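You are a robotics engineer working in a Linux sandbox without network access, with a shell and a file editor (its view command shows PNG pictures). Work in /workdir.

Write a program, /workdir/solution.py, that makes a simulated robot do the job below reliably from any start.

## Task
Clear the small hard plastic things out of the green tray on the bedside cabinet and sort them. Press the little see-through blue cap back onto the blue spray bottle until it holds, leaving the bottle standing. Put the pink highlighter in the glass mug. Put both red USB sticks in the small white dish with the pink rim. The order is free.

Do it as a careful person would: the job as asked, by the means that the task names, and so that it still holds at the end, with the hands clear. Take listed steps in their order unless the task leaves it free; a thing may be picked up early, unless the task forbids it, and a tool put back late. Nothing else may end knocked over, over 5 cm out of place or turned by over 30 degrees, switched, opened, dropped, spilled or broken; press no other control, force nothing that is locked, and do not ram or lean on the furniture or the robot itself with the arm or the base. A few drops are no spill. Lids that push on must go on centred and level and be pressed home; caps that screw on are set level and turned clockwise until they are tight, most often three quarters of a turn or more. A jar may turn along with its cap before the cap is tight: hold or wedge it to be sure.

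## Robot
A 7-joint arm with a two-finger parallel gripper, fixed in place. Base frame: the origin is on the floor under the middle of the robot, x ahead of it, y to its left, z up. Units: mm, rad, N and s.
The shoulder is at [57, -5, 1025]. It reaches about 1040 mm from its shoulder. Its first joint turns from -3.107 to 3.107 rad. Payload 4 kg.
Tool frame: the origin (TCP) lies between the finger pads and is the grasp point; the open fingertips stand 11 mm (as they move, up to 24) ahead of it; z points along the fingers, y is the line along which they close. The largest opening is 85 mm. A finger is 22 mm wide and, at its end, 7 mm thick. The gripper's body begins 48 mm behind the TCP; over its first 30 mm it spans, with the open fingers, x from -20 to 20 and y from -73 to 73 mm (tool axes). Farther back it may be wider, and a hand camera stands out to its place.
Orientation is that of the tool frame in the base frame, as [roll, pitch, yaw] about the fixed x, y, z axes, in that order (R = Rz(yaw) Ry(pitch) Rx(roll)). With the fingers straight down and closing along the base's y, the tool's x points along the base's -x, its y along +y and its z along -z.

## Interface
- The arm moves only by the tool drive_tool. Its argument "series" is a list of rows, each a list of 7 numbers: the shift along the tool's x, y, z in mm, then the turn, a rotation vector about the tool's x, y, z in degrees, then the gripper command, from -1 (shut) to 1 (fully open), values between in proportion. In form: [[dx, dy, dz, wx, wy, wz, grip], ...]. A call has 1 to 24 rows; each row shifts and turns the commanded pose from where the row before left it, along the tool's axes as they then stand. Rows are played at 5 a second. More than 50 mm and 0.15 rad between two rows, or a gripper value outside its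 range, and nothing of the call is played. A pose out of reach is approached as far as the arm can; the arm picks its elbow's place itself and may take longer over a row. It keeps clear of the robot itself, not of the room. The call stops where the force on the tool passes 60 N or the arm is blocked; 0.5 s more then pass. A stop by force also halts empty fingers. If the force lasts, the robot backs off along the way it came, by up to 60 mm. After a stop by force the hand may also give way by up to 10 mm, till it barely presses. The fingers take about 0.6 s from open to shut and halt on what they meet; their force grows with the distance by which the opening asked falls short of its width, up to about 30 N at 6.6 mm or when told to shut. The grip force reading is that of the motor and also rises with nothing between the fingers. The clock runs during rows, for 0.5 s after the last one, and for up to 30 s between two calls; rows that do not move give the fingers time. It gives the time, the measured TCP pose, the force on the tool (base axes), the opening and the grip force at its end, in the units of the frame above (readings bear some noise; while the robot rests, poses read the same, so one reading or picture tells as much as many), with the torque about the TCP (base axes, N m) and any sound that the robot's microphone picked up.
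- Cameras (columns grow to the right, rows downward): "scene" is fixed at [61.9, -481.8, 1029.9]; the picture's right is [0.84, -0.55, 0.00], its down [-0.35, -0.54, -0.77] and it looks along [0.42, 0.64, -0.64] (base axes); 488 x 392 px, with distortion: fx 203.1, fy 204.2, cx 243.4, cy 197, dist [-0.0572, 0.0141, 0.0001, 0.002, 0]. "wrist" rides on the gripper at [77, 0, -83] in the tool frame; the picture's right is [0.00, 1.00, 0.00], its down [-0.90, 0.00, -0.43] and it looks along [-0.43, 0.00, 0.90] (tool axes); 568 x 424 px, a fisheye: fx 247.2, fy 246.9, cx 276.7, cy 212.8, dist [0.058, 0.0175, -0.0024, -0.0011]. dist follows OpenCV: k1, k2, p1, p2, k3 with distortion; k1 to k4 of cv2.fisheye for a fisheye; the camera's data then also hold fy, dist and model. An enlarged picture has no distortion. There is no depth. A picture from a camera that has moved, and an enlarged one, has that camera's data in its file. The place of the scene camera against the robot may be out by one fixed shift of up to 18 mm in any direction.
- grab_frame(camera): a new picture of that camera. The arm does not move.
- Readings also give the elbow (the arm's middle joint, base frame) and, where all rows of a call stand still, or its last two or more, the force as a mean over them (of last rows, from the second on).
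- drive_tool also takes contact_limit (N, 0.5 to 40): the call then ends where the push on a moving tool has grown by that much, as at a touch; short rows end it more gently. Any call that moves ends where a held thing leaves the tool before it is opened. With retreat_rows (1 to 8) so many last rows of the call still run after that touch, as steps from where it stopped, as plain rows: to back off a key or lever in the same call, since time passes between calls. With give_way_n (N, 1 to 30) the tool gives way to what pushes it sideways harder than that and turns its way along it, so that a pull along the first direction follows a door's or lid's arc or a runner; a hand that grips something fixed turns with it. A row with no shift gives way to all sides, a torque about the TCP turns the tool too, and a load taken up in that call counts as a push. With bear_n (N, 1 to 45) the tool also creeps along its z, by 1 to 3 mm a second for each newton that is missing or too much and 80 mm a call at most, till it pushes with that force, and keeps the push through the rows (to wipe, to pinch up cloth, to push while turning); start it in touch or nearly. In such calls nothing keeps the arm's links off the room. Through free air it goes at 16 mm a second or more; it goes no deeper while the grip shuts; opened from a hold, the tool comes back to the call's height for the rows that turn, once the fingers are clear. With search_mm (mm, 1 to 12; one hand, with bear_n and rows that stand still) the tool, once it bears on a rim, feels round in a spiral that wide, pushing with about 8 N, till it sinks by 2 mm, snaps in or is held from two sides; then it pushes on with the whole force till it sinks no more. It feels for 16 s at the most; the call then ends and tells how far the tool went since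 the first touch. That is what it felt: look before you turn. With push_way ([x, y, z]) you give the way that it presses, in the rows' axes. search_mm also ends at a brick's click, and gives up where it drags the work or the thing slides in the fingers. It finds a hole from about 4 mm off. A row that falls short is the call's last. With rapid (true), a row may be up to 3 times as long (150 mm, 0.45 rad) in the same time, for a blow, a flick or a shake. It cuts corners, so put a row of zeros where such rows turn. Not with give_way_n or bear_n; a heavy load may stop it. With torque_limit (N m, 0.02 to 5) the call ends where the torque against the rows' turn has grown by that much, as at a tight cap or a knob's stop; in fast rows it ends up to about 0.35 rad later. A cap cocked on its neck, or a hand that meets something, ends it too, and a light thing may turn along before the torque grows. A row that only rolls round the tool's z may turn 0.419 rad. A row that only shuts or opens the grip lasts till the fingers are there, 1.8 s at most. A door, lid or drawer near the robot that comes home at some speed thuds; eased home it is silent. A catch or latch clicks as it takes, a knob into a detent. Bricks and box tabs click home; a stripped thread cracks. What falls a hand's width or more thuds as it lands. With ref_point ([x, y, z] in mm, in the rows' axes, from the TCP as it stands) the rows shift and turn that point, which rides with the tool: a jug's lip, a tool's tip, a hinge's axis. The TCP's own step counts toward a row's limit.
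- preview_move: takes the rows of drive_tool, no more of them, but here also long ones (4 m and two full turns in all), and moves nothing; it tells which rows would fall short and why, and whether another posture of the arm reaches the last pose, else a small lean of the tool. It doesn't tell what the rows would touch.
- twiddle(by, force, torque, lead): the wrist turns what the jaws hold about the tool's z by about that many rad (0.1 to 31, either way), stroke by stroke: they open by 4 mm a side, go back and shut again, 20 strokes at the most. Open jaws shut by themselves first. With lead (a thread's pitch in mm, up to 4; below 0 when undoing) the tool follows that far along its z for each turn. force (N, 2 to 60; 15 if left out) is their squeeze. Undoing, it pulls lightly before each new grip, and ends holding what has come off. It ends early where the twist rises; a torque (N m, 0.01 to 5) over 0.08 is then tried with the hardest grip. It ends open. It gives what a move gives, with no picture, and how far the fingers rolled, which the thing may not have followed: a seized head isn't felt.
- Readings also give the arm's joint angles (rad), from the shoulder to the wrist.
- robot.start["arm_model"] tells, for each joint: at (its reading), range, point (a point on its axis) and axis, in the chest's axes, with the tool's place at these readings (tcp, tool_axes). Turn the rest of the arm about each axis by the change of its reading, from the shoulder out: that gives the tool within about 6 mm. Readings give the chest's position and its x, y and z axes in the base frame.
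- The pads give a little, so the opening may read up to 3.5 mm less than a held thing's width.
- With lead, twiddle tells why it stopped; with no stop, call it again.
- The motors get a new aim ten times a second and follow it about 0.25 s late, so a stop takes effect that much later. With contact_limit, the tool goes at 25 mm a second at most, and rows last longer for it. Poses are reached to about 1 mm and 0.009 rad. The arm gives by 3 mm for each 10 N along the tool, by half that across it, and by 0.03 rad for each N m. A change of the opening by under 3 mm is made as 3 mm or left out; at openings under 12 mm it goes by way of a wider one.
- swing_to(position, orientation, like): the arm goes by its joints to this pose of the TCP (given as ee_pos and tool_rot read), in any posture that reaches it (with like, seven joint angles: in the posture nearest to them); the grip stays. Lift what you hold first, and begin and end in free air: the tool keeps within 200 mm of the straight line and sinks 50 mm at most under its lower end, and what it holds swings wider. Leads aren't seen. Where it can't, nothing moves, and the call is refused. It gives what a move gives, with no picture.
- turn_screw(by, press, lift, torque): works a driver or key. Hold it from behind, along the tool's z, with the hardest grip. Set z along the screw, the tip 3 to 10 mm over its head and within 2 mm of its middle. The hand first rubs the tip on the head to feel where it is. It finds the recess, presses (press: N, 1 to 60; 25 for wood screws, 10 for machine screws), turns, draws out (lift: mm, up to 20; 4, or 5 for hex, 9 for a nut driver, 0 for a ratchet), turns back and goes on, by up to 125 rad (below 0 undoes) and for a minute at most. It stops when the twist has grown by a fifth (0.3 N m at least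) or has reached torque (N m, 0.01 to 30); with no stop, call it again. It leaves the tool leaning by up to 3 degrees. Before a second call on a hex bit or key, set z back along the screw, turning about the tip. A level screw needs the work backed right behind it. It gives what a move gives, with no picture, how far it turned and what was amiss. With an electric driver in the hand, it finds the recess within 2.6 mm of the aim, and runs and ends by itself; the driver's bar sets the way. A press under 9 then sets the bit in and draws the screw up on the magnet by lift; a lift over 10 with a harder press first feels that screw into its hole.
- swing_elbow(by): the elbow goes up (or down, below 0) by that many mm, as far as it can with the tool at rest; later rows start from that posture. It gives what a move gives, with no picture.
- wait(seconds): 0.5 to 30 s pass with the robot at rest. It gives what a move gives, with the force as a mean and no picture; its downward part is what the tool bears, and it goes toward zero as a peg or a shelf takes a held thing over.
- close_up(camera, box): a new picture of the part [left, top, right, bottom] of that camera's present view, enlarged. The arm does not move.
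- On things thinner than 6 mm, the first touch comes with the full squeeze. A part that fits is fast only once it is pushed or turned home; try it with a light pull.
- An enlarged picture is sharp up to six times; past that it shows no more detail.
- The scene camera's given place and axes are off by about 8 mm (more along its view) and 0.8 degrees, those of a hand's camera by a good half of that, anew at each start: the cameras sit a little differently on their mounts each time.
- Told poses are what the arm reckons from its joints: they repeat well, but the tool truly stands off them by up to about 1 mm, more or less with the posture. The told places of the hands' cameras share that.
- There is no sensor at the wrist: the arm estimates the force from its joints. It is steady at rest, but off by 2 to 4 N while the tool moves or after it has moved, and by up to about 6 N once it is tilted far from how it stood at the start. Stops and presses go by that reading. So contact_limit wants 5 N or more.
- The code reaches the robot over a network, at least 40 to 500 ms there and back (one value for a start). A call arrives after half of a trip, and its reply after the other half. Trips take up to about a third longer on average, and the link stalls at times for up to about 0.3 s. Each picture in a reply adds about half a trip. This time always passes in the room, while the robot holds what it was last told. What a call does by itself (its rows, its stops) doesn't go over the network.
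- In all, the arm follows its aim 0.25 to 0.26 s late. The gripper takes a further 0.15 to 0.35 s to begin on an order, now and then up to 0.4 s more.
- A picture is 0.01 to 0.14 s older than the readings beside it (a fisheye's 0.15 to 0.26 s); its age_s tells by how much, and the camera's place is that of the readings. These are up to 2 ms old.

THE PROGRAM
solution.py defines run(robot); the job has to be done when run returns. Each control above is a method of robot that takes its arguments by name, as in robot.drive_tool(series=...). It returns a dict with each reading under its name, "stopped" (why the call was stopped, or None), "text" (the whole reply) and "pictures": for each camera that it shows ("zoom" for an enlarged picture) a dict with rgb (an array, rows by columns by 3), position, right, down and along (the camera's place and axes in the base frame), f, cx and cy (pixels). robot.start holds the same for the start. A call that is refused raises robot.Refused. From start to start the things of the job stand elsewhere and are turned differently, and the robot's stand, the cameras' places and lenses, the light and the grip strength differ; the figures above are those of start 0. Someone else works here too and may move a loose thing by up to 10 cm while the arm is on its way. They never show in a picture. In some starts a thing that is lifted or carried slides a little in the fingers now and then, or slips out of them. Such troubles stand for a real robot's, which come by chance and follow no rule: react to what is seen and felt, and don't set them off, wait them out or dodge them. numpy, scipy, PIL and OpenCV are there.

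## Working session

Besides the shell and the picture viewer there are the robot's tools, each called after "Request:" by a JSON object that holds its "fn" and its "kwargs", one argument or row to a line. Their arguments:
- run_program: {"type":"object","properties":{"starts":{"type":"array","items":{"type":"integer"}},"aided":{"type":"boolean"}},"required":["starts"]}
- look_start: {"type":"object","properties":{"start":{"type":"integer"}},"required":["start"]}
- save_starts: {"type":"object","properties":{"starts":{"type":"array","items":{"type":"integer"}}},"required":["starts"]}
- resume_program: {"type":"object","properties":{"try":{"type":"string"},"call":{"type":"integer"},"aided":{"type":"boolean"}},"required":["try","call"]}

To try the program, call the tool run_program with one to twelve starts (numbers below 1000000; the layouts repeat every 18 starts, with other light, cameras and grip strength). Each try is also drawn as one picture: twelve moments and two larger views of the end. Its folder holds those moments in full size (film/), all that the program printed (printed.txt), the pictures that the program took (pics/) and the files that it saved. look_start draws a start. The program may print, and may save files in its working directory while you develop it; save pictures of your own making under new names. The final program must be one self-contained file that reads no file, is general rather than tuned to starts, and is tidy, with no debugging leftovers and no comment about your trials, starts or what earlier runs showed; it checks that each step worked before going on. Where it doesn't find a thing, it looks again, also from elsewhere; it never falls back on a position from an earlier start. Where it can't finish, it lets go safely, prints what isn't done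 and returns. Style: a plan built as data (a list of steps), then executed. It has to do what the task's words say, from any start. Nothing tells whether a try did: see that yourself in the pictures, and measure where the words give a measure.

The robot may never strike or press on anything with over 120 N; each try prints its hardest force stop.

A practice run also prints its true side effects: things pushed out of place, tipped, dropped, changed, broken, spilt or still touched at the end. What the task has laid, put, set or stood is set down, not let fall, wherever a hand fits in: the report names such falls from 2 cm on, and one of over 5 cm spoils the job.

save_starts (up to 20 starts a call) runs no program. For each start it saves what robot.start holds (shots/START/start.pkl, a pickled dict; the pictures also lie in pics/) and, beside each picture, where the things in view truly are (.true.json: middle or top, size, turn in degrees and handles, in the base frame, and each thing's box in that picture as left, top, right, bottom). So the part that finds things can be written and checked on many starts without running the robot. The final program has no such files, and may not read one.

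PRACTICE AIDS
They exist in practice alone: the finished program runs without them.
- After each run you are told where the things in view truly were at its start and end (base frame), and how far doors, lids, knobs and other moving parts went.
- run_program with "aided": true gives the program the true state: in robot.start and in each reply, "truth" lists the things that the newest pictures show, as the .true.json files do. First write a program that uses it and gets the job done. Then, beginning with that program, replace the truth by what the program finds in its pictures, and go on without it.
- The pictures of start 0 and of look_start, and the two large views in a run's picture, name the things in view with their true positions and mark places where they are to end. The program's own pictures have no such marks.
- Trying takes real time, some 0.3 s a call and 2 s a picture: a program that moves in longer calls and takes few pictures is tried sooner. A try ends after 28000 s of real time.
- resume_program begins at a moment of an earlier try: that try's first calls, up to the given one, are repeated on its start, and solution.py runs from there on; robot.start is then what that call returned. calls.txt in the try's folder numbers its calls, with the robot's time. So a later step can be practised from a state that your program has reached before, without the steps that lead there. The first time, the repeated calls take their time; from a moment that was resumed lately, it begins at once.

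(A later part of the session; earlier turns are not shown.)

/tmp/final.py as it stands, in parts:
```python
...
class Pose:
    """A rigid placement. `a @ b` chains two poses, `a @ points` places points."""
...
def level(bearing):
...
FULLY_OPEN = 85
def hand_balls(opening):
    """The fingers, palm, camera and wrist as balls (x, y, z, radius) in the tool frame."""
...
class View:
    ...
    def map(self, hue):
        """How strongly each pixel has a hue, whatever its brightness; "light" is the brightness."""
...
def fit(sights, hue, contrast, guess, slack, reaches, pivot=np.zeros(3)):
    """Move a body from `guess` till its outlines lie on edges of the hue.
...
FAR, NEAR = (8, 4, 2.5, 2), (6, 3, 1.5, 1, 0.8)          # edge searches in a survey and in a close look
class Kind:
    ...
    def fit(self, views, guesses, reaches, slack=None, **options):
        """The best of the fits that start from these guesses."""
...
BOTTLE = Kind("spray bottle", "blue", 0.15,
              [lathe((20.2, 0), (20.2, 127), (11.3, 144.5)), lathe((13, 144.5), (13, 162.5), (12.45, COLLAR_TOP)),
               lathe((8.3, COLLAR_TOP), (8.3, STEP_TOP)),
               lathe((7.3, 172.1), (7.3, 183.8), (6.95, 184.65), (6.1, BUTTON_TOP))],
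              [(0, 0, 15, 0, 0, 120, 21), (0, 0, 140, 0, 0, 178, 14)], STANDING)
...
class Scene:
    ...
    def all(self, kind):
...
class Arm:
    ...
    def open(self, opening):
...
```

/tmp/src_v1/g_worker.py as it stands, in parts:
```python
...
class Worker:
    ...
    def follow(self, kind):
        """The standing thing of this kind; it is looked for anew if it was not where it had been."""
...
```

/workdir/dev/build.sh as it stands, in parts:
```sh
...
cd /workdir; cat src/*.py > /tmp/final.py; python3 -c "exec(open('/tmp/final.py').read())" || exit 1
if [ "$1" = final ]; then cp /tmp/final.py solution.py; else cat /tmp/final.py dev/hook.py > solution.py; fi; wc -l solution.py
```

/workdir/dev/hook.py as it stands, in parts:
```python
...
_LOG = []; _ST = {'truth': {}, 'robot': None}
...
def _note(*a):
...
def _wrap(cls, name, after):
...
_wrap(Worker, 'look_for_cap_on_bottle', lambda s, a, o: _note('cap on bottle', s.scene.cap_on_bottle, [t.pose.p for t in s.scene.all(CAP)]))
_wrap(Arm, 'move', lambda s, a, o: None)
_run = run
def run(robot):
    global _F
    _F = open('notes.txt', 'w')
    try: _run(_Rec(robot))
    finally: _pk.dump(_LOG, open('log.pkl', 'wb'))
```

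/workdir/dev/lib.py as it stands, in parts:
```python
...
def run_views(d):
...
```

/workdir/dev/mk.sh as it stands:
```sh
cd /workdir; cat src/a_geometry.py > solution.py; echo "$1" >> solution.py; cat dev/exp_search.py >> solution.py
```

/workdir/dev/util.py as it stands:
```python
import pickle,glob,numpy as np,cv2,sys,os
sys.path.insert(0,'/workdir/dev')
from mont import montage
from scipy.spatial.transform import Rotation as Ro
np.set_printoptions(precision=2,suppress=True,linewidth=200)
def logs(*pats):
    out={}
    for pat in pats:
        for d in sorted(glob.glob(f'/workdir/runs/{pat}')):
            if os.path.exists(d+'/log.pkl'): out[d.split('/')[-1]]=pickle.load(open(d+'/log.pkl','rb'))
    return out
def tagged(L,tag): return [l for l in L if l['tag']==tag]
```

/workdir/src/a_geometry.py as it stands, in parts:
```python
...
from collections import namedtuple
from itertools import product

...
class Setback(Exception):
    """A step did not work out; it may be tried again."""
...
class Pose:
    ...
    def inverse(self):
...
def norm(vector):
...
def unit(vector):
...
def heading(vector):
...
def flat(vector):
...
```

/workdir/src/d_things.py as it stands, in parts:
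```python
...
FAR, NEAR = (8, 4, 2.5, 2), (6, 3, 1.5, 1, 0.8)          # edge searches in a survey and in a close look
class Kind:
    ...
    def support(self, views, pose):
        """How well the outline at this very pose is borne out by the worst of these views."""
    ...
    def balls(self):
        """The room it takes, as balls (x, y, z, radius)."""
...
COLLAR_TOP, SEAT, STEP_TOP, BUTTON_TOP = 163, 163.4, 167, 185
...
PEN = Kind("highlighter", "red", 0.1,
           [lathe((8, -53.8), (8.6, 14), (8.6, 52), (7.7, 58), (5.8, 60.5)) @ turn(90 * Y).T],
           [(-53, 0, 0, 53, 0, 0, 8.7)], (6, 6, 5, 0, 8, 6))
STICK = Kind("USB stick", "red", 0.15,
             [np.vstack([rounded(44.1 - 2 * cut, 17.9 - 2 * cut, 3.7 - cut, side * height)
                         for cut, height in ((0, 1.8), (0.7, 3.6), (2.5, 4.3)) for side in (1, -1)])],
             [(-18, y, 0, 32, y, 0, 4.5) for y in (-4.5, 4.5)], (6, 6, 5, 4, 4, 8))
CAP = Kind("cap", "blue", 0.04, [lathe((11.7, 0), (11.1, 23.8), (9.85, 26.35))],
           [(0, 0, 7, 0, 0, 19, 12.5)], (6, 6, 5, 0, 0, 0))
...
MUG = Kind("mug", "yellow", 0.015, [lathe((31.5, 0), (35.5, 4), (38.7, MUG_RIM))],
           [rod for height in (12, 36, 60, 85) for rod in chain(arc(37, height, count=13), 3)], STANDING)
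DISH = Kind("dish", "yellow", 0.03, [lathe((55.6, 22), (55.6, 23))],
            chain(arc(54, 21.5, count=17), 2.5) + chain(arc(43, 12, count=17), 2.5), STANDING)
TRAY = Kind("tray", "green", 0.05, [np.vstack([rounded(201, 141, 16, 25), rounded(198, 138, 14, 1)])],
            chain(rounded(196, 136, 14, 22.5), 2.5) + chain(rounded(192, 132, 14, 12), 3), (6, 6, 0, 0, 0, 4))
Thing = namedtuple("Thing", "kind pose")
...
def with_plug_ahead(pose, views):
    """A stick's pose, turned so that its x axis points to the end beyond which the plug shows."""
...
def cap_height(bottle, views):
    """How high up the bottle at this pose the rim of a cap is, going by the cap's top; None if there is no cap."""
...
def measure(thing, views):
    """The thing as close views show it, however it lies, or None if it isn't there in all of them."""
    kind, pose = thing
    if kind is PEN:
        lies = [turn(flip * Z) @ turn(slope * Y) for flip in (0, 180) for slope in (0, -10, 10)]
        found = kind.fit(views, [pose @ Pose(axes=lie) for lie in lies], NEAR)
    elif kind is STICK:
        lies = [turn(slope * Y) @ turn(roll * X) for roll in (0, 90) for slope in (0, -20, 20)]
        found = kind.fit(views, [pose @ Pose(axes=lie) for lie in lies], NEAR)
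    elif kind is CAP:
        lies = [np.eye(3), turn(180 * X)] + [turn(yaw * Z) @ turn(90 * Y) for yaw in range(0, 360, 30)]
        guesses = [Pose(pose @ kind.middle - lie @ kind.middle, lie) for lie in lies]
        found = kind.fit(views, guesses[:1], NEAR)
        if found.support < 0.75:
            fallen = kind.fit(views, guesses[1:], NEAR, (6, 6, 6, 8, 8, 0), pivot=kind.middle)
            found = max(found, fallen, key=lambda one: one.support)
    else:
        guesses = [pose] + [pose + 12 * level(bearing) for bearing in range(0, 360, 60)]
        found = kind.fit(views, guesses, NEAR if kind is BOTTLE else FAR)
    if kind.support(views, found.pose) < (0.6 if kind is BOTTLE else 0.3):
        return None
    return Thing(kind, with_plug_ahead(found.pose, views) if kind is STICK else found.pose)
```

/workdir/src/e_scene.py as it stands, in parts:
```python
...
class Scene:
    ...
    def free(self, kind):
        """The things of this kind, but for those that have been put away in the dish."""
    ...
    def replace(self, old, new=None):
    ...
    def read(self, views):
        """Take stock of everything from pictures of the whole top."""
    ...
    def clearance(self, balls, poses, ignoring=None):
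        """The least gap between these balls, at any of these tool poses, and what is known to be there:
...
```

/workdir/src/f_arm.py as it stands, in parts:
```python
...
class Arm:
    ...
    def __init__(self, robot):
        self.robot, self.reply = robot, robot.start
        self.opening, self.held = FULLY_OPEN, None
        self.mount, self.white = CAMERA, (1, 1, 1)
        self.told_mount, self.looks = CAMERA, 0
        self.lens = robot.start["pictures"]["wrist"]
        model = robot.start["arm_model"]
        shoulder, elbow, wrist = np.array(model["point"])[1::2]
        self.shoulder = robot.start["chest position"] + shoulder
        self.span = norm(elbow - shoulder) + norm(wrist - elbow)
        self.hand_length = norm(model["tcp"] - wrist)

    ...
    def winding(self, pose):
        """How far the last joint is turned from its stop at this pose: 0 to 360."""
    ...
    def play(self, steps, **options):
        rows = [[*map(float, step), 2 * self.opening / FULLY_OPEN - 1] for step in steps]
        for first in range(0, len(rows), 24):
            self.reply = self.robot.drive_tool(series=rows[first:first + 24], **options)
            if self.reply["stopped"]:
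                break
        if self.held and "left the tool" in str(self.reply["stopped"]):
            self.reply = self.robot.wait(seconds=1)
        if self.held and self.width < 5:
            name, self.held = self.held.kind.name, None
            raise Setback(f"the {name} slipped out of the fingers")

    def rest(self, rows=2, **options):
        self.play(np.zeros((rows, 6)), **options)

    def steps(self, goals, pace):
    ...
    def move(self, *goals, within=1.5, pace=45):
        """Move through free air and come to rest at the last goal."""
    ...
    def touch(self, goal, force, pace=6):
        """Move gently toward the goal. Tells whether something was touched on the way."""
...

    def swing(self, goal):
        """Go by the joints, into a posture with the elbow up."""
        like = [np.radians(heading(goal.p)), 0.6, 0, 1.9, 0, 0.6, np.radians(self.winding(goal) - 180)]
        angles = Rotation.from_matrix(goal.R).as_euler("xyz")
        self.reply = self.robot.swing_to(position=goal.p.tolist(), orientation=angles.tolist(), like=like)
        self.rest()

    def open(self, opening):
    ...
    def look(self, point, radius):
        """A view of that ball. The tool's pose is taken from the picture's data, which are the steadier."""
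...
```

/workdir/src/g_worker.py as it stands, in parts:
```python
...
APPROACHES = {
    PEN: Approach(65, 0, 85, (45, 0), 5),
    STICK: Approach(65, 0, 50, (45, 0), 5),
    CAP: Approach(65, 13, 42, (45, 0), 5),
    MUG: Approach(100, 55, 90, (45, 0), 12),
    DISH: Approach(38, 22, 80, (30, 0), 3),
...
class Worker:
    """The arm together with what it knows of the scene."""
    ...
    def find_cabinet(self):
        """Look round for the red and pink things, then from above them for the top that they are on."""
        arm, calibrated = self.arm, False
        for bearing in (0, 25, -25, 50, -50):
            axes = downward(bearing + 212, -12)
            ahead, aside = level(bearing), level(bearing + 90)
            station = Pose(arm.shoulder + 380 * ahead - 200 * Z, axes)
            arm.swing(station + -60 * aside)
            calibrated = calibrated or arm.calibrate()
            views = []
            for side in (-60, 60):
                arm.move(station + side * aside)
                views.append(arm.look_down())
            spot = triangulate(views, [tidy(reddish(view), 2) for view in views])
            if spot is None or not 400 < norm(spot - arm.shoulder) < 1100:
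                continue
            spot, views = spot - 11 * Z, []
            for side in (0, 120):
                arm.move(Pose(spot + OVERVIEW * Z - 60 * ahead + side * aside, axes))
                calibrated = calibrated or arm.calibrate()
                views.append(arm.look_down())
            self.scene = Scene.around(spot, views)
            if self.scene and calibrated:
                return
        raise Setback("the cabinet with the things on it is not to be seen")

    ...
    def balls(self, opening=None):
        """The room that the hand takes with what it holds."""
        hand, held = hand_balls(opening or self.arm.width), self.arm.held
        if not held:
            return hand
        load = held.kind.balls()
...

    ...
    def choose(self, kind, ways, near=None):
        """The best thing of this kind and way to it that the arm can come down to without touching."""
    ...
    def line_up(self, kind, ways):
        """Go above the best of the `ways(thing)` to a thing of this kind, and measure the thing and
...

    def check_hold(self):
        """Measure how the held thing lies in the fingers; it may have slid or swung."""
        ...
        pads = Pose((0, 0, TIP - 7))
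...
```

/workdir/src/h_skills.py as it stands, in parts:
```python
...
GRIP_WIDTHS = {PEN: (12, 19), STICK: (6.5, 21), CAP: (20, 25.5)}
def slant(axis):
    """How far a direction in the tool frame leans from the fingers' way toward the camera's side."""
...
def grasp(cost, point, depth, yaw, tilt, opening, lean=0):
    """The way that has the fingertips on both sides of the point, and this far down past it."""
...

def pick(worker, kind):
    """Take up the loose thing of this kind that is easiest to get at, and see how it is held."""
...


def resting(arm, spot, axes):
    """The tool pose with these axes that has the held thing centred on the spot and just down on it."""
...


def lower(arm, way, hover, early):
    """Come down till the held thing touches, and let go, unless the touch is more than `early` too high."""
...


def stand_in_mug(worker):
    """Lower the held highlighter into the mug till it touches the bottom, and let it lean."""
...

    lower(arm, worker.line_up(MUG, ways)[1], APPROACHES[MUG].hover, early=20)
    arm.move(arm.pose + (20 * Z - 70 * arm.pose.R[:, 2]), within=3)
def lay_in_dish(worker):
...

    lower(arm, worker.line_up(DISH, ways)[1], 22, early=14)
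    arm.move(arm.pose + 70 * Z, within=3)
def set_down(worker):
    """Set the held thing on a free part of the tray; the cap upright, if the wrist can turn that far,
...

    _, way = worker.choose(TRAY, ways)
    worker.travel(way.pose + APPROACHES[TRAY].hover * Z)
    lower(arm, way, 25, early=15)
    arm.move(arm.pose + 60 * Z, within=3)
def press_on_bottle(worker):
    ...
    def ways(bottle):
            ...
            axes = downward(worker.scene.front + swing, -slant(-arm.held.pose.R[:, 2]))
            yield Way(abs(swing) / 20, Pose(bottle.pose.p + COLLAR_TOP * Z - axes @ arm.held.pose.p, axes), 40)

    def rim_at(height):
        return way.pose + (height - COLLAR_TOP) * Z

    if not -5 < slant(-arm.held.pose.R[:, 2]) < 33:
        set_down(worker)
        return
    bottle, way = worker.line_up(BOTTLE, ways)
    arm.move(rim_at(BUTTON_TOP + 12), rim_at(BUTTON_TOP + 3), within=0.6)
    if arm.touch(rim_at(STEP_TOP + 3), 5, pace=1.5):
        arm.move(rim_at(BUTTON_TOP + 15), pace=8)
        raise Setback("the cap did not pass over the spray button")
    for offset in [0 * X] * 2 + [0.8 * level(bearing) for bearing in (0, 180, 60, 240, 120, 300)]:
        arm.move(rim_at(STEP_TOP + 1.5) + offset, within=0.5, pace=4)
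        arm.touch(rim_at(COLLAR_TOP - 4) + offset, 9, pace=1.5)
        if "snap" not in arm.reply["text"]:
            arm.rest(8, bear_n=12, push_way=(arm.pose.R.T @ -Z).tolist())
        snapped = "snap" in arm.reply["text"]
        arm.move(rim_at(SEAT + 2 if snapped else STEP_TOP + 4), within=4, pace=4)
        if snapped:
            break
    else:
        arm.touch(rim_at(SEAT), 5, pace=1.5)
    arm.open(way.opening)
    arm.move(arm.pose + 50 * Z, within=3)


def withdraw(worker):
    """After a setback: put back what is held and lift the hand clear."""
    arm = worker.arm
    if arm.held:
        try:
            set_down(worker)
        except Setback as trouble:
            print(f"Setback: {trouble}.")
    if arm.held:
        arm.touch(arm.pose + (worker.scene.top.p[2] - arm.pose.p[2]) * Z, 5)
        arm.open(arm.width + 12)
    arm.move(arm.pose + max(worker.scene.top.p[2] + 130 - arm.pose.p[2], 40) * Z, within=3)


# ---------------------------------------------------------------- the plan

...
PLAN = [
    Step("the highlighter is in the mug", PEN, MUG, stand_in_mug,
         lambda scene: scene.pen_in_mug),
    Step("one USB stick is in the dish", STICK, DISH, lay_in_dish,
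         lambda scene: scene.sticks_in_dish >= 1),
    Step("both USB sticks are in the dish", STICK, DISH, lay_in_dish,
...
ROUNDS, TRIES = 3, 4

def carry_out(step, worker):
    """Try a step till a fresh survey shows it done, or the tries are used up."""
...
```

View /tmp/a.png

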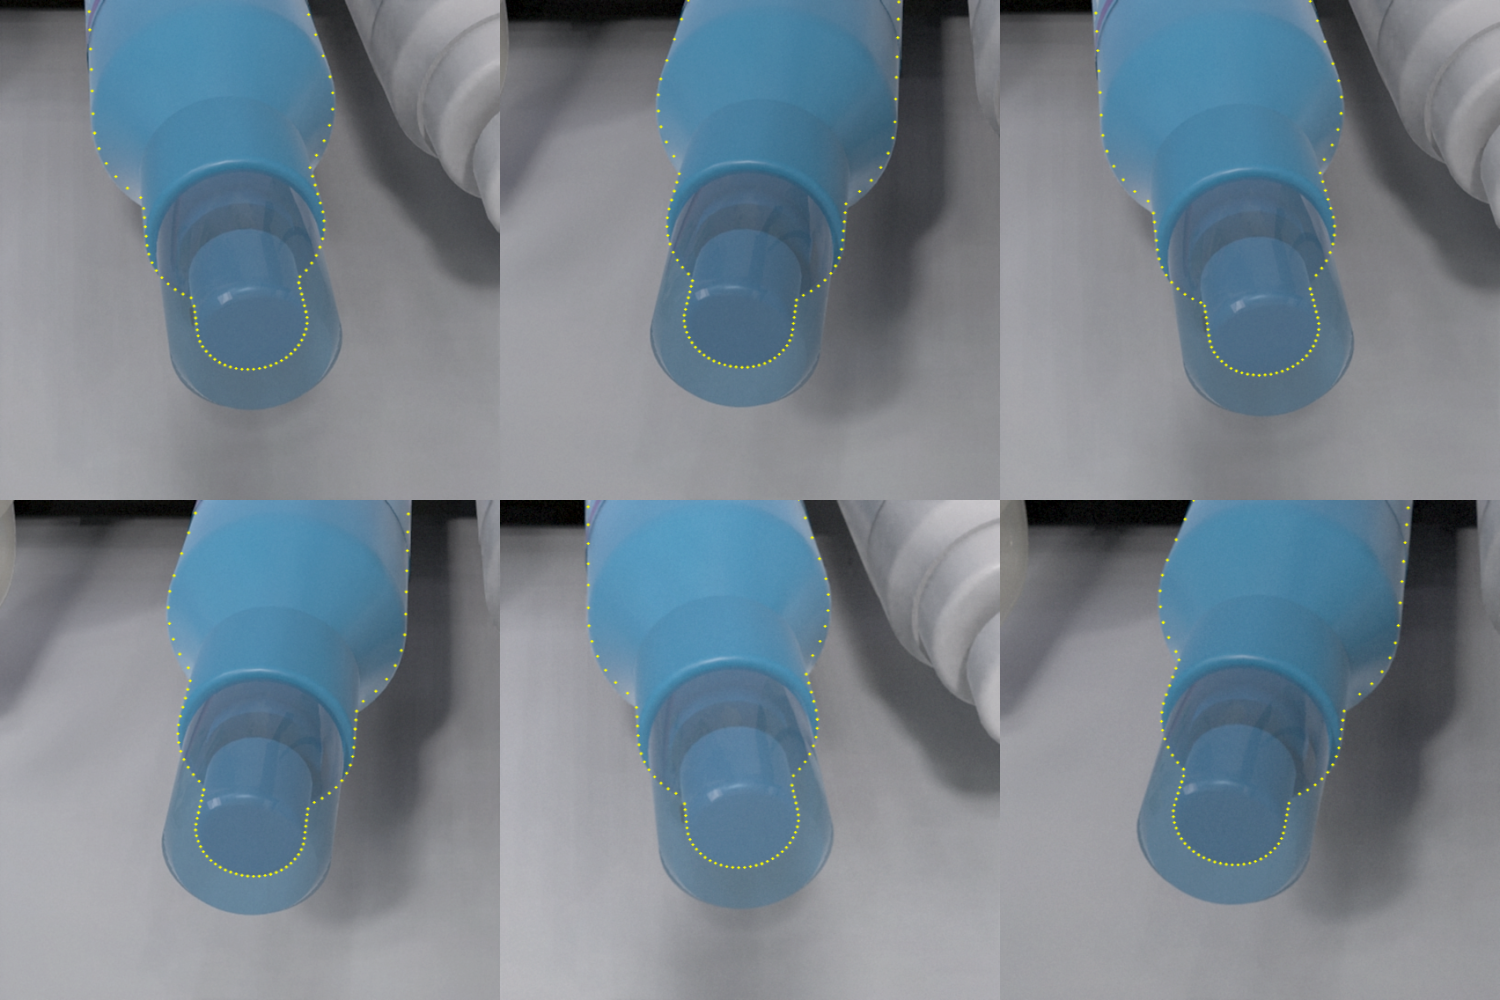

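```bash
cd /workdir; cat > /tmp/bt.py <<'E'
import sys; sys.path.insert(0,'/workdir/dev')
from lib import *
import re,time
from multiprocessing import Pool
rng=np.random.default_rng(0)
cases=[]
for d in sorted(glob.glob('/workdir/runs/01[34]_*')):
    run=d.split('/')[-1]; L,V=run_views(run)
    for n in [int(m) for m in re.findall(r'\[(\d+)\] inspect spray bottle',open(d+'/notes.txt').read())][:3]:
        vs=[V[k] for k in [k for k in V if k<=n][-2:]]
        t=[t for t in vs[0].truth if t['name']=='blue spray bottle']
        if not t: continue
        cap=[c['centre'][2] for c in vs[0].truth if c['name']=='spray cap']
        cases.append((run,n,vs,np.array([*t[0]['centre'][:2],472.5]),cap))
def one(i):
    run,n,vs,p,cap=cases[i]; rng=np.random.default_rng(i); out=[]
    for name,rs,reach in (('old',(12,),NEAR),('a',(4,),NEAR[1:]),('b',(3,8),NEAR[2:]),('c',(4,10),NEAR[1:])):
        ok=[];t0=time.time()
        for k in range(4):
            pose=Pose(p+rng.normal(0,1,3)*(3,3,1))
            guesses=[pose]+[pose+r*level(b) for r in rs for b in range(0,360,60)]
            f=BOTTLE.fit(vs,guesses,reach); s=BOTTLE.support(vs,f.pose); h=cap_height(f.pose,vs)
            ok.append('%.2f/%s'%(s,'%.1f'%h if h else '-'))
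        out.append(name+' '+' '.join(ok)+' (%.1fs)'%((time.time()-t0)/4))
    return f'{run} {n} {cap} '+' | '.join(out)
with Pool(8) as P:
    for l in P.map(one,range(len(cases))): print(l)
E
nproc; OMP_NUM_THREADS=1 python3 /tmp/bt.py
```

```text
2
013_start3 113 [689.0] old 0.89/- 0.89/- 0.89/- 0.89/- (2.9s) | a 0.89/- 0.89/- 0.89/- 0.89/- (1.6s) | b 0.89/- 0.89/- 0.89/- 0.89/- (1.6s) | c 0.89/- 0.89/- 0.89/- 0.89/- (2.3s)
013_start3 139 [649.0] old 0.80/163.4 0.80/163.4 0.80/163.4 0.24/163.9 (1.9s) | a 0.80/163.4 0.80/163.4 0.80/163.4 0.80/163.4 (1.6s) | b 0.21/173.0 0.80/163.4 0.80/163.4 0.80/163.4 (2.0s) | c 0.80/163.4 0.80/163.4 0.80/163.4 0.80/163.4 (2.1s)
013_start3 147 [649.0] old 0.81/163.4 0.81/163.4 0.81/163.4 0.81/163.4 (2.4s) | a 0.81/163.4 0.81/163.4 0.81/163.4 0.81/163.4 (1.3s) | b 0.80/163.4 0.81/163.4 0.81/163.4 0.81/163.4 (1.9s) | c 0.81/163.4 0.80/163.4 0.80/163.4 0.81/163.4 (2.2s)
013_start6 198 [688.0] old 0.90/- 0.90/- 0.89/- 0.90/- (2.6s) | a 0.90/- 0.90/- 0.90/- 0.89/- (1.6s) | b 0.89/- 0.89/- 0.90/- 0.90/- (1.7s) | c 0.90/- 0.89/- 0.89/- 0.90/- (2.2s)
013_start6 230 [689.0] old 0.92/- 0.92/- 0.91/- 0.92/- (2.4s) | a 0.91/- 0.03/- 0.92/- 0.92/- (1.4s) | b 0.92/- 0.91/- 0.91/- 0.92/- (1.9s) | c 0.91/- 0.92/- 0.91/- 0.92/- (2.2s)
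013_start6 263 [689.0] old 0.91/- 0.91/- 0.91/- 0.91/- (2.4s) | a 0.91/- 0.91/- 0.91/- 0.91/- (1.5s) | b 0.90/- 0.91/- 0.91/- 0.91/- (1.7s) | c 0.91/- 0.91/- 0.91/- 0.90/- (2.2s)
013_start7 120 [692.0] old 0.90/- 0.90/- 0.90/- 0.90/- (2.4s) | a 0.90/- 0.90/- 0.90/- 0.90/- (1.5s) | b 0.90/- 0.90/- 0.90/- 0.90/- (1.8s) | c 0.90/- 0.90/- 0.90/- 0.90/- (2.2s)
013_start7 144 [649.0] old 0.64/163.4 0.64/163.4 0.34/- 0.64/163.4 (2.8s) | a 0.64/163.4 0.64/163.4 0.65/163.4 0.64/163.4 (1.4s) | b 0.65/163.4 0.64/163.4 0.65/163.4 0.64/163.4 (1.6s) | c 0.64/163.4 0.64/163.4 0.63/163.4 0.65/163.4 (2.1s)
013_start9 116 [692.0] old 0.93/- 0.93/- 0.93/- 0.93/- (1.7s) | a 0.93/- 0.93/- 0.93/- 0.93/- (1.3s) | b 0.93/- 0.93/- 0.93/- 0.93/- (1.6s) | c 0.93/- 0.93/- 0.93/- 0.93/- (2.4s)
013_start9 153 [649.0] old 0.78/163.4 0.78/163.4 0.30/165.4 0.78/163.4 (1.7s) | a 0.27/- 0.78/163.4 0.78/163.4 0.78/163.4 (1.3s) | b 0.78/163.4 0.78/163.4 0.78/163.4 0.78/163.4 (1.6s) | c 0.78/163.4 0.78/163.4 0.78/163.4 0.78/163.4 (2.2s)
013_start9 161 [649.0] old 0.77/163.3 0.78/163.3 0.78/163.3 0.77/163.3 (1.7s) | a 0.77/163.3 0.78/163.3 0.77/163.3 0.77/163.4 (1.2s) | b 0.77/163.4 0.78/163.3 0.77/163.3 0.78/163.3 (1.5s) | c 0.78/163.3 0.77/163.3 0.77/163.3 0.77/163.3 (2.2s)
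014_start1 116 [693.0] old 0.89/- 0.89/- 0.89/- 0.89/- (1.7s) | a 0.89/- 0.89/- 0.89/- 0.89/- (1.3s) | b 0.89/- 0.89/- 0.89/- 0.89/- (1.6s) | c 0.89/- 0.89/- 0.89/- 0.89/- (2.3s)
014_start1 168 [649.0] old 0.31/- 0.31/- 0.79/163.4 0.79/163.4 (1.7s) | a 0.79/163.4 0.79/163.4 0.79/163.4 0.79/163.4 (1.2s) | b 0.79/163.4 0.79/163.4 0.79/163.4 0.79/163.4 (1.6s) | c 0.79/163.4 0.79/163.4 0.79/163.4 0.79/163.4 (2.3s)
014_start10 125 [692.0] old 0.89/- 0.89/- 0.89/- 0.89/- (1.7s) | a 0.89/- 0.89/- 0.89/- 0.89/- (1.3s) | b 0.89/- 0.89/- 0.89/- 0.89/- (1.6s) | c 0.89/- 0.89/- 0.89/- 0.89/- (2.3s)
014_start10 149 [649.0] old 0.73/163.4 0.73/163.3 0.26/- 0.73/163.4 (1.7s) | a 0.23/- 0.73/163.3 0.73/163.3 0.73/163.3 (1.2s) | b 0.73/163.3 0.73/163.4 0.73/163.4 0.73/163.3 (1.6s) | c 0.73/163.4 0.73/163.3 0.73/163.3 0.73/163.3 (2.2s)
014_start11 115 [693.0] old 0.87/- 0.87/- 0.87/- 0.87/- (1.7s) | a 0.87/- 0.87/- 0.87/- 0.87/- (1.3s) | b 0.87/- 0.87/- 0.87/- 0.87/- (1.5s) | c 0.87/- 0.87/- 0.87/- 0.87/- (2.3s)
014_start11 147 [649.0] old 0.70/163.5 0.70/163.5 0.70/163.5 0.70/163.5 (1.7s) | a 0.70/163.5 0.70/163.5 0.70/163.5 0.70/163.5 (1.4s) | b 0.70/163.5 0.70/163.5 0.70/163.5 0.70/163.5 (1.8s) | c 0.70/163.5 0.70/163.5 0.70/163.5 0.70/163.5 (2.3s)
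014_start11 155 [649.0] old 0.67/163.3 0.69/163.3 0.67/163.3 0.67/163.3 (1.7s) | a 0.15/- 0.69/163.3 0.67/163.3 0.68/163.3 (1.4s) | b 0.70/163.4 0.66/163.8 0.67/163.8 0.70/163.4 (1.7s) | c 0.66/163.8 0.66/163.8 0.69/163.3 0.69/163.3 (2.2s)
014_start12 119 [695.0] old 0.90/- 0.90/- 0.90/- 0.90/- (1.6s) | a 0.90/- 0.90/- 0.90/- 0.90/- (1.4s) | b 0.90/- 0.90/- 0.90/- 0.90/- (1.7s) | c 0.90/- 0.90/- 0.90/- 0.90/- (2.6s)
014_start12 143 [649.0] old 0.32/- 0.80/163.5 0.80/163.5 0.80/163.5 (1.6s) | a 0.79/163.4 0.80/163.5 0.80/163.5 0.80/163.5 (1.4s) | b 0.80/163.5 0.80/163.5 0.80/163.5 0.80/163.5 (1.7s) | c 0.80/163.5 0.80/163.4 0.80/163.5 0.80/163.4 (2.6s)
014_start12 151 [649.0] old 0.74/163.4 0.33/- 0.73/163.4 0.31/- (1.5s) | a 0.73/163.4 0.73/163.4 0.73/163.4 0.73/163.4 (1.4s) | b 0.73/163.4 0.73/163.4 0.73/163.4 0.74/163.4 (1.7s) | c 0.73/163.4 0.74/163.4 0.73/163.4 0.73/163.4 (2.6s)
014_start17 124 [693.0] old 0.86/- 0.86/- 0.86/- 0.88/- (1.7s) | a 0.88/- 0.88/- 0.88/- 0.86/- (1.4s) | b 0.86/- 0.86/- 0.86/- 0.88/- (1.8s) | c 0.88/- 0.88/- 0.86/- 0.86/- (2.2s)
014_start17 154 [649.0] old 0.72/163.3 0.72/163.3 0.72/163.3 0.72/163.3 (1.8s) | a 0.35/- 0.72/163.3 0.72/163.3 0.72/163.3 (1.4s) | b 0.73/163.3 0.72/163.3 0.72/163.3 0.72/163.3 (1.7s) | c 0.72/163.3 0.72/163.3 0.72/163.3 0.33/- (2.4s)
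014_start6 160 [695.0] old 0.90/- 0.90/- 0.90/- 0.90/- (1.7s) | a 0.90/- 0.90/- 0.90/- 0.90/- (1.4s) | b 0.90/- 0.90/- 0.90/- 0.90/- (1.8s) | c 0.90/- 0.90/- 0.90/- 0.90/- (2.1s)
014_start6 179 [649.0] old 0.73/163.4 0.73/163.4 0.73/163.4 0.73/163.4 (0.7s) | a 0.73/163.4 0.73/163.4 0.73/163.4 0.73/163.4 (0.3s) | b 0.73/163.4 0.73/163.4 0.33/- 0.73/163.4 (0.3s) | c 0.73/163.4 0.73/163.4 0.73/163.4 0.72/163.4 (0.5s)
```

```bash
cd /workdir; cp -r src /tmp/src_014; python3 - <<'E'
import re
def sub(f,a,b):
    s=open(f).read(); assert s.count(a)==1,(f,a,s.count(a)); open(f,'w').write(s.replace(a,b))
# things
sub('src/d_things.py','''        guesses = [pose] + [pose + 12 * level(bearing) for bearing in range(0, 360, 60)]
        found = kind.fit(views, guesses, NEAR if kind is BOTTLE else FAR)
    if kind.support(views, found.pose) < (0.6 if kind is BOTTLE else 0.3):
        return None
    return Thing(kind, with_plug_ahead(found.pose, views) if kind is STICK else found.pose)
''','''        guesses = [pose + 3 * k ** 0.5 * level(137.5 * k) for k in range(20)]
        found = kind.fit(views, guesses, NEAR[1:] if kind is BOTTLE else FAR)
    if kind.support(views, found.pose) < (0.5 if kind is BOTTLE else 0.3):
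        return None
    return Thing(kind, with_plug_ahead(found.pose, views) if kind is STICK else found.pose)


def still_there(thing, view):
    """Whether this view shows the thing where it was measured."""
    kind, pose = thing
    guesses = [pose @ Pose(shift * X) for shift in ((0, -8, 8, -20, 20, -32, 32) if kind is PEN else (0,))]
    found = kind.fit([view], guesses, NEAR[1:4], (5, 3, 0.5, 0, 0, 0))
    return found.support > 0.3 and norm(found.pose.p - pose.p) < 6
''')
# arm
sub('src/f_arm.py','''        self.opening, self.held = FULLY_OPEN, None
''','''        self.opening, self.held, self.heard_snap = FULLY_OPEN, None, False
''')
sub('src/f_arm.py','''            self.reply = self.robot.drive_tool(series=rows[first:first + 24], **options)
''','''            self.reply = self.robot.drive_tool(series=rows[first:first + 24], **options)
            self.heard_snap |= "snap" in self.reply["text"]
''')
sub('src/f_arm.py','''    def rest(self, rows=2, **options):
        self.play(np.zeros((rows, 6)), **options)
''','''    def rest(self):
        self.play(np.zeros((2, 6)))

    def shift(self, vector, pace):
        """Shift the aim by this vector, whether or not the tool can follow."""
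        count = int(np.ceil(norm(vector) / pace))
        self.play([np.append(vector @ self.pose.R / count, np.zeros(3))] * count + [np.zeros(6)] * 2)
''')
sub('src/f_arm.py','''    def swing(self, goal):
        """Go by the joints, into a posture with the elbow up."""
        like = [np.radians(heading(goal.p)), 0.6, 0, 1.9, 0, 0.6, np.radians(self.winding(goal) - 180)]
        angles = Rotation.from_matrix(goal.R).as_euler("xyz")
        self.reply = self.robot.swing_to(position=goal.p.tolist(), orientation=angles.tolist(), like=like)
        self.rest()
''','''    def press(self, gap, force):
        """Cross a small gap, press down with this force and go back. Gives the pose at the deepest.

        The arm gives outward under the load, so the aim leans inward to keep the tool in its place.
        """
        step, unloaded = -3 * (Z + 0.3 * unit(flat(self.pose.p))), self.reply["wrist_force"][2]
        self.shift(-gap * Z, 1)
        for count in range(1, 7):
            self.shift(step, 1.5)
            if self.reply["wrist_force"][2] - unloaded > force:
                break
        deepest = self.pose
        self.shift(-count * step, 3)
        return deepest

    def swing(self, goal):
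        """Go by the joints, into a posture with the elbow up. Tells whether that could be done."""
        like = [np.radians(heading(goal.p)), 0.6, 0, 1.9, 0, 0.6, np.radians(self.winding(goal) - 180)]
        angles = Rotation.from_matrix(goal.R).as_euler("xyz")
        try:
            self.reply = self.robot.swing_to(position=goal.p.tolist(), orientation=angles.tolist(), like=like)
        except self.robot.Refused:
            return False
        self.rest()
        return True
''')
# worker
sub('src/g_worker.py','''            arm.swing(station + -60 * aside)
''','''            if not arm.swing(station + -60 * aside):
                continue
''')
sub('src/g_worker.py','''hand_balls(opening or self.arm.width), self.arm.held''','''hand_balls(self.arm.width if opening is None else opening), self.arm.held''')
sub('src/g_worker.py','''    def check_hold(self):''','''    def confirm(self, thing):
        """Take a last look from close by, as someone may have moved the thing."""
        approach = APPROACHES[thing.kind]
        if not still_there(thing, self.arm.look(thing.pose @ (approach.height * Z), approach.radius)):
            self.scene.replace(thing)
            raise Setback(f"the {thing.kind.name} is no longer where it was")

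    def check_hold(self):''')
s=open('src/h_skills.py').read()
a=s.index('def pick('); b=s.index('def resting(')
s=s[:a]+'''def drags(thing):
    """The shut fingertips on top of the thing: a last resort, where there is no room to grasp it."""
    top = np.append((thing.pose @ thing.kind.middle)[:2], (thing.pose @ thing.kind.points)[:, 2].max())
    for yaw in range(0, 360, 30):
        yield grasp(20, top, 0, heading(thing.pose.R[:, 0]) + yaw, 0, 0)


def drag_clear(worker, thing):
    """With the fingertips lightly on it, slide the thing to where it has more room."""
    arm, scene = worker.arm, worker.scene

    def room(shift):
        moved = thing.pose + shift
        return scene.clearance(thing.kind.balls(), [moved], thing) - norm(moved.p - scene.top.p) / 10

    arm.shift(-2.5 * Z, 1.5)
    arm.shift(max((24 * level(bearing) for bearing in range(0, 360, 15)), key=room), 3)
    arm.shift(40 * Z, 10)
    print(f"The {thing.kind.name} lay too tight to be grasped and was slid aside.")


def pick(worker, kind):
    """Take up the loose thing of this kind that is easiest to get at, and see how it is held."""
    arm, grasps = worker.arm, {PEN: pen_grasps, STICK: stick_grasps, CAP: cap_grasps}[kind]
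    thing, way = worker.line_up(kind, lambda thing: [*grasps(thing.pose, worker.scene.front), *drags(thing)])
    arm.open(way.opening)
    arm.move(way.pose + 25 * Z, within=0.8)
    worker.confirm(thing)
    touched = arm.touch(way.pose, 8)
    if arm.pose.p[2] > way.pose.p[2] + 4:
        raise Setback(f"the fingers met something above the {kind.name}")
    if not way.opening:
        return drag_clear(worker, thing)
    if touched:
        arm.move(arm.pose + 1.5 * Z, within=3)
    arm.open(0)
    if not GRIP_WIDTHS[kind][0] < arm.width < GRIP_WIDTHS[kind][1]:
        arm.open(way.opening)
        raise Setback(f"the fingers did not close on the {kind.name}")
    worker.scene.replace(thing)
    in_tool = arm.pose.inverse() @ thing.pose
    arm.held = Thing(kind, in_tool + -(in_tool @ kind.middle)[1] * Y)
    arm.move(arm.pose + 45 * Z, within=3, pace=20)
    worker.check_hold()


'''+s[b:]
a=s.index('def lower('); b=s.index('def stand_in_mug(')
s=s[:a]+'''def lower(worker, place, way, hover, early):
    """Come down till the held thing touches the place, no more than `early` too high, and let go there."""
    arm = worker.arm
    arm.move(way.pose + max(arm.pose.p[2] - way.pose.p[2], hover) * Z, way.pose + hover * Z)
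    arm.touch(way.pose + -8 * Z, 5)
    if arm.pose.p[2] > way.pose.p[2] + early:
        raise Setback(f"the {arm.held.kind.name} met something on its way down")
    if place.kind is not TRAY:
        worker.confirm(place)
    arm.open(way.opening)


'''+s[b:]
s=s.replace("lower(arm, worker.line_up(MUG, ways)[1], APPROACHES[MUG].hover, early=20)","lower(worker, *worker.line_up(MUG, ways), APPROACHES[MUG].hover, early=20)")
s=s.replace("lower(arm, worker.line_up(DISH, ways)[1], 22, early=14)","lower(worker, *worker.line_up(DISH, ways), 22, early=14)")
s=s.replace("    _, way = worker.choose(TRAY, ways)","    tray, way = worker.choose(TRAY, ways)").replace("lower(arm, way, 25, early=15)","lower(worker, tray, way, 25, early=15)")
a=s.index('    def rim_at(height):'); b=s.index('# ---------------------------------------------------------------- the plan')
s=s[:a]+'''    def rim_at(height):
        return seat + (height - SEAT) * Z

    if not -5 < slant(-arm.held.pose.R[:, 2]) < 33:
        return set_down(worker)
    bottle, way = worker.line_up(BOTTLE, ways)
    seat, arm.heard_snap = way.pose, False
    arm.move(rim_at(BUTTON_TOP + 12), within=0.6)
    worker.confirm(bottle)
    if arm.touch(rim_at(STEP_TOP + 3), 5, pace=2):
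        raise Setback("the cap did not pass over the spray button")
    sight = (seat @ arm.mount).p - (seat @ arm.held.pose).p
    for offset in [0 * X] * 2 + [0.7 * level(bearing) for bearing in (0, 180, 60, 240, 120, 300)]:
        arm.move(rim_at(STEP_TOP + 1.5) + offset, within=0.4, pace=4)
        pressed = arm.press(3, 12)
        height = SEAT + pressed.p[2] - seat.p[2]
        if height < SEAT - 4:
            raise Setback("the bottle did not bear the cap")
        if arm.heard_snap or height < (SEAT + STEP_TOP) / 2:
            arm.touch(rim_at(SEAT - 1) + offset, 5, pace=1.5)
            arm.open(way.opening)
            return arm.move(arm.pose + 50 * Z, within=3)
        # The pictures are least sure along the line of sight, and the height felt tells that error.
        seat += np.clip(height - STEP_TOP, -1, 1) * sight / sight[2]
    raise Setback("the cap did not snap on")


def let_go(worker):
    """Come straight down till something is touched, and open the fingers there."""
    arm = worker.arm
    arm.touch(arm.pose + (worker.scene.top.p[2] - arm.pose.p[2]) * Z, 5)
    arm.open(arm.width + 12)
    rise(worker)


def rise(worker):
    """Go straight up, clear of everything."""
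    arm = worker.arm
    arm.shift(10 * Z, 3)
    arm.move(arm.pose + max(worker.scene.top.p[2] + 230 - arm.pose.p[2], 40) * Z, within=3)


'''+s[b:]
s=s.replace("Pose(bottle.pose.p + COLLAR_TOP * Z - axes @ arm.held.pose.p, axes)","Pose(bottle.pose.p + SEAT * Z - axes @ arm.held.pose.p, axes)")
a=s.index('def carry_out(');
s=s[:a]+'''def attempt(action, worker, *arguments):
    """Carry out an action. After a setback, tell of it and get the hand clear."""
    try:
        return action(worker, *arguments)
    except (Setback, worker.arm.robot.Refused) as trouble:
        print(f"Setback: {trouble}.")
    with suppress(Setback):
        rise(worker)


def carry_out(step, worker):
    """Try a step till a fresh survey shows it done, or the tries are used up. The hand ends empty."""
    def ready(scene):
        return step.done(scene) or (scene.free(step.take) and scene.all(step.place))

    if not ready(worker.scene):
        attempt(Worker.survey, worker, ready)
    for _ in range(TRIES):
        if step.done(worker.scene) or not ready(worker.scene):
            return
        attempt(pick, worker, step.take)
        for put in (step.put, step.put, step.put, set_down, let_go):
            if worker.arm.held:
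                attempt(put, worker)
        attempt(Worker.survey, worker, ready)


def run(robot):
    worker = Worker(robot)
    try:
        worker.find_cabinet()
    except Setback as trouble:
        print(f"Nothing was done: {trouble}.")
        return
    for step in PLAN * ROUNDS:
        carry_out(step, worker)
    left = [step.goal for step in PLAN if not step.done(worker.scene)]
    print("Not achieved: " + "; ".join(left) + "." if left else "All done.")
'''
open('src/h_skills.py','w').write(s)
sub('src/a_geometry.py','from itertools import product','from contextlib import suppress\nfrom itertools import product')
# hook
sub('dev/hook.py',"_wrap(Arm, 'move', lambda s, a, o: None)",'''_wrap(Arm, 'move', lambda s, a, o: None)
_wrap(Arm, 'press', lambda s, a, o: _note('press', o.p, s.heard_snap, [(l['r']['ee_pos'], l['r']['wrist_force'][2]) for l in _LOG if l['tag'] == 'move'][-9:]))
_st = still_there
def still_there(thing, view):
    out = _st(thing, view); k, pose = thing
    _LOG.append(dict(tag='confirm', n=_ST['n'], kind=k.name, p=pose.p, R=pose.R))
    f = k.fit([view], [pose], NEAR[1:4], (5, 3, 0.5, 0, 0, 0))
    _note('confirm', k.name, out, '%.2f' % f.support, f.pose.p - pose.p, 'off:', ['%.2f' % k.fit([view], [pose + 30 * level(b)], NEAR[1:4], (5, 3, 0.5, 0, 0, 0)).support for b in range(0, 360, 60)])
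    return out
_at = attempt
def attempt(action, worker, *a):
    def act(*b):
        try: return action(*b)
        except Exception as e:
            _note('SETBACK', action.__name__, e); raise
    return _at(act, worker, *a)''')
E
dev/build.sh
```

```text
1327 solution.py
```

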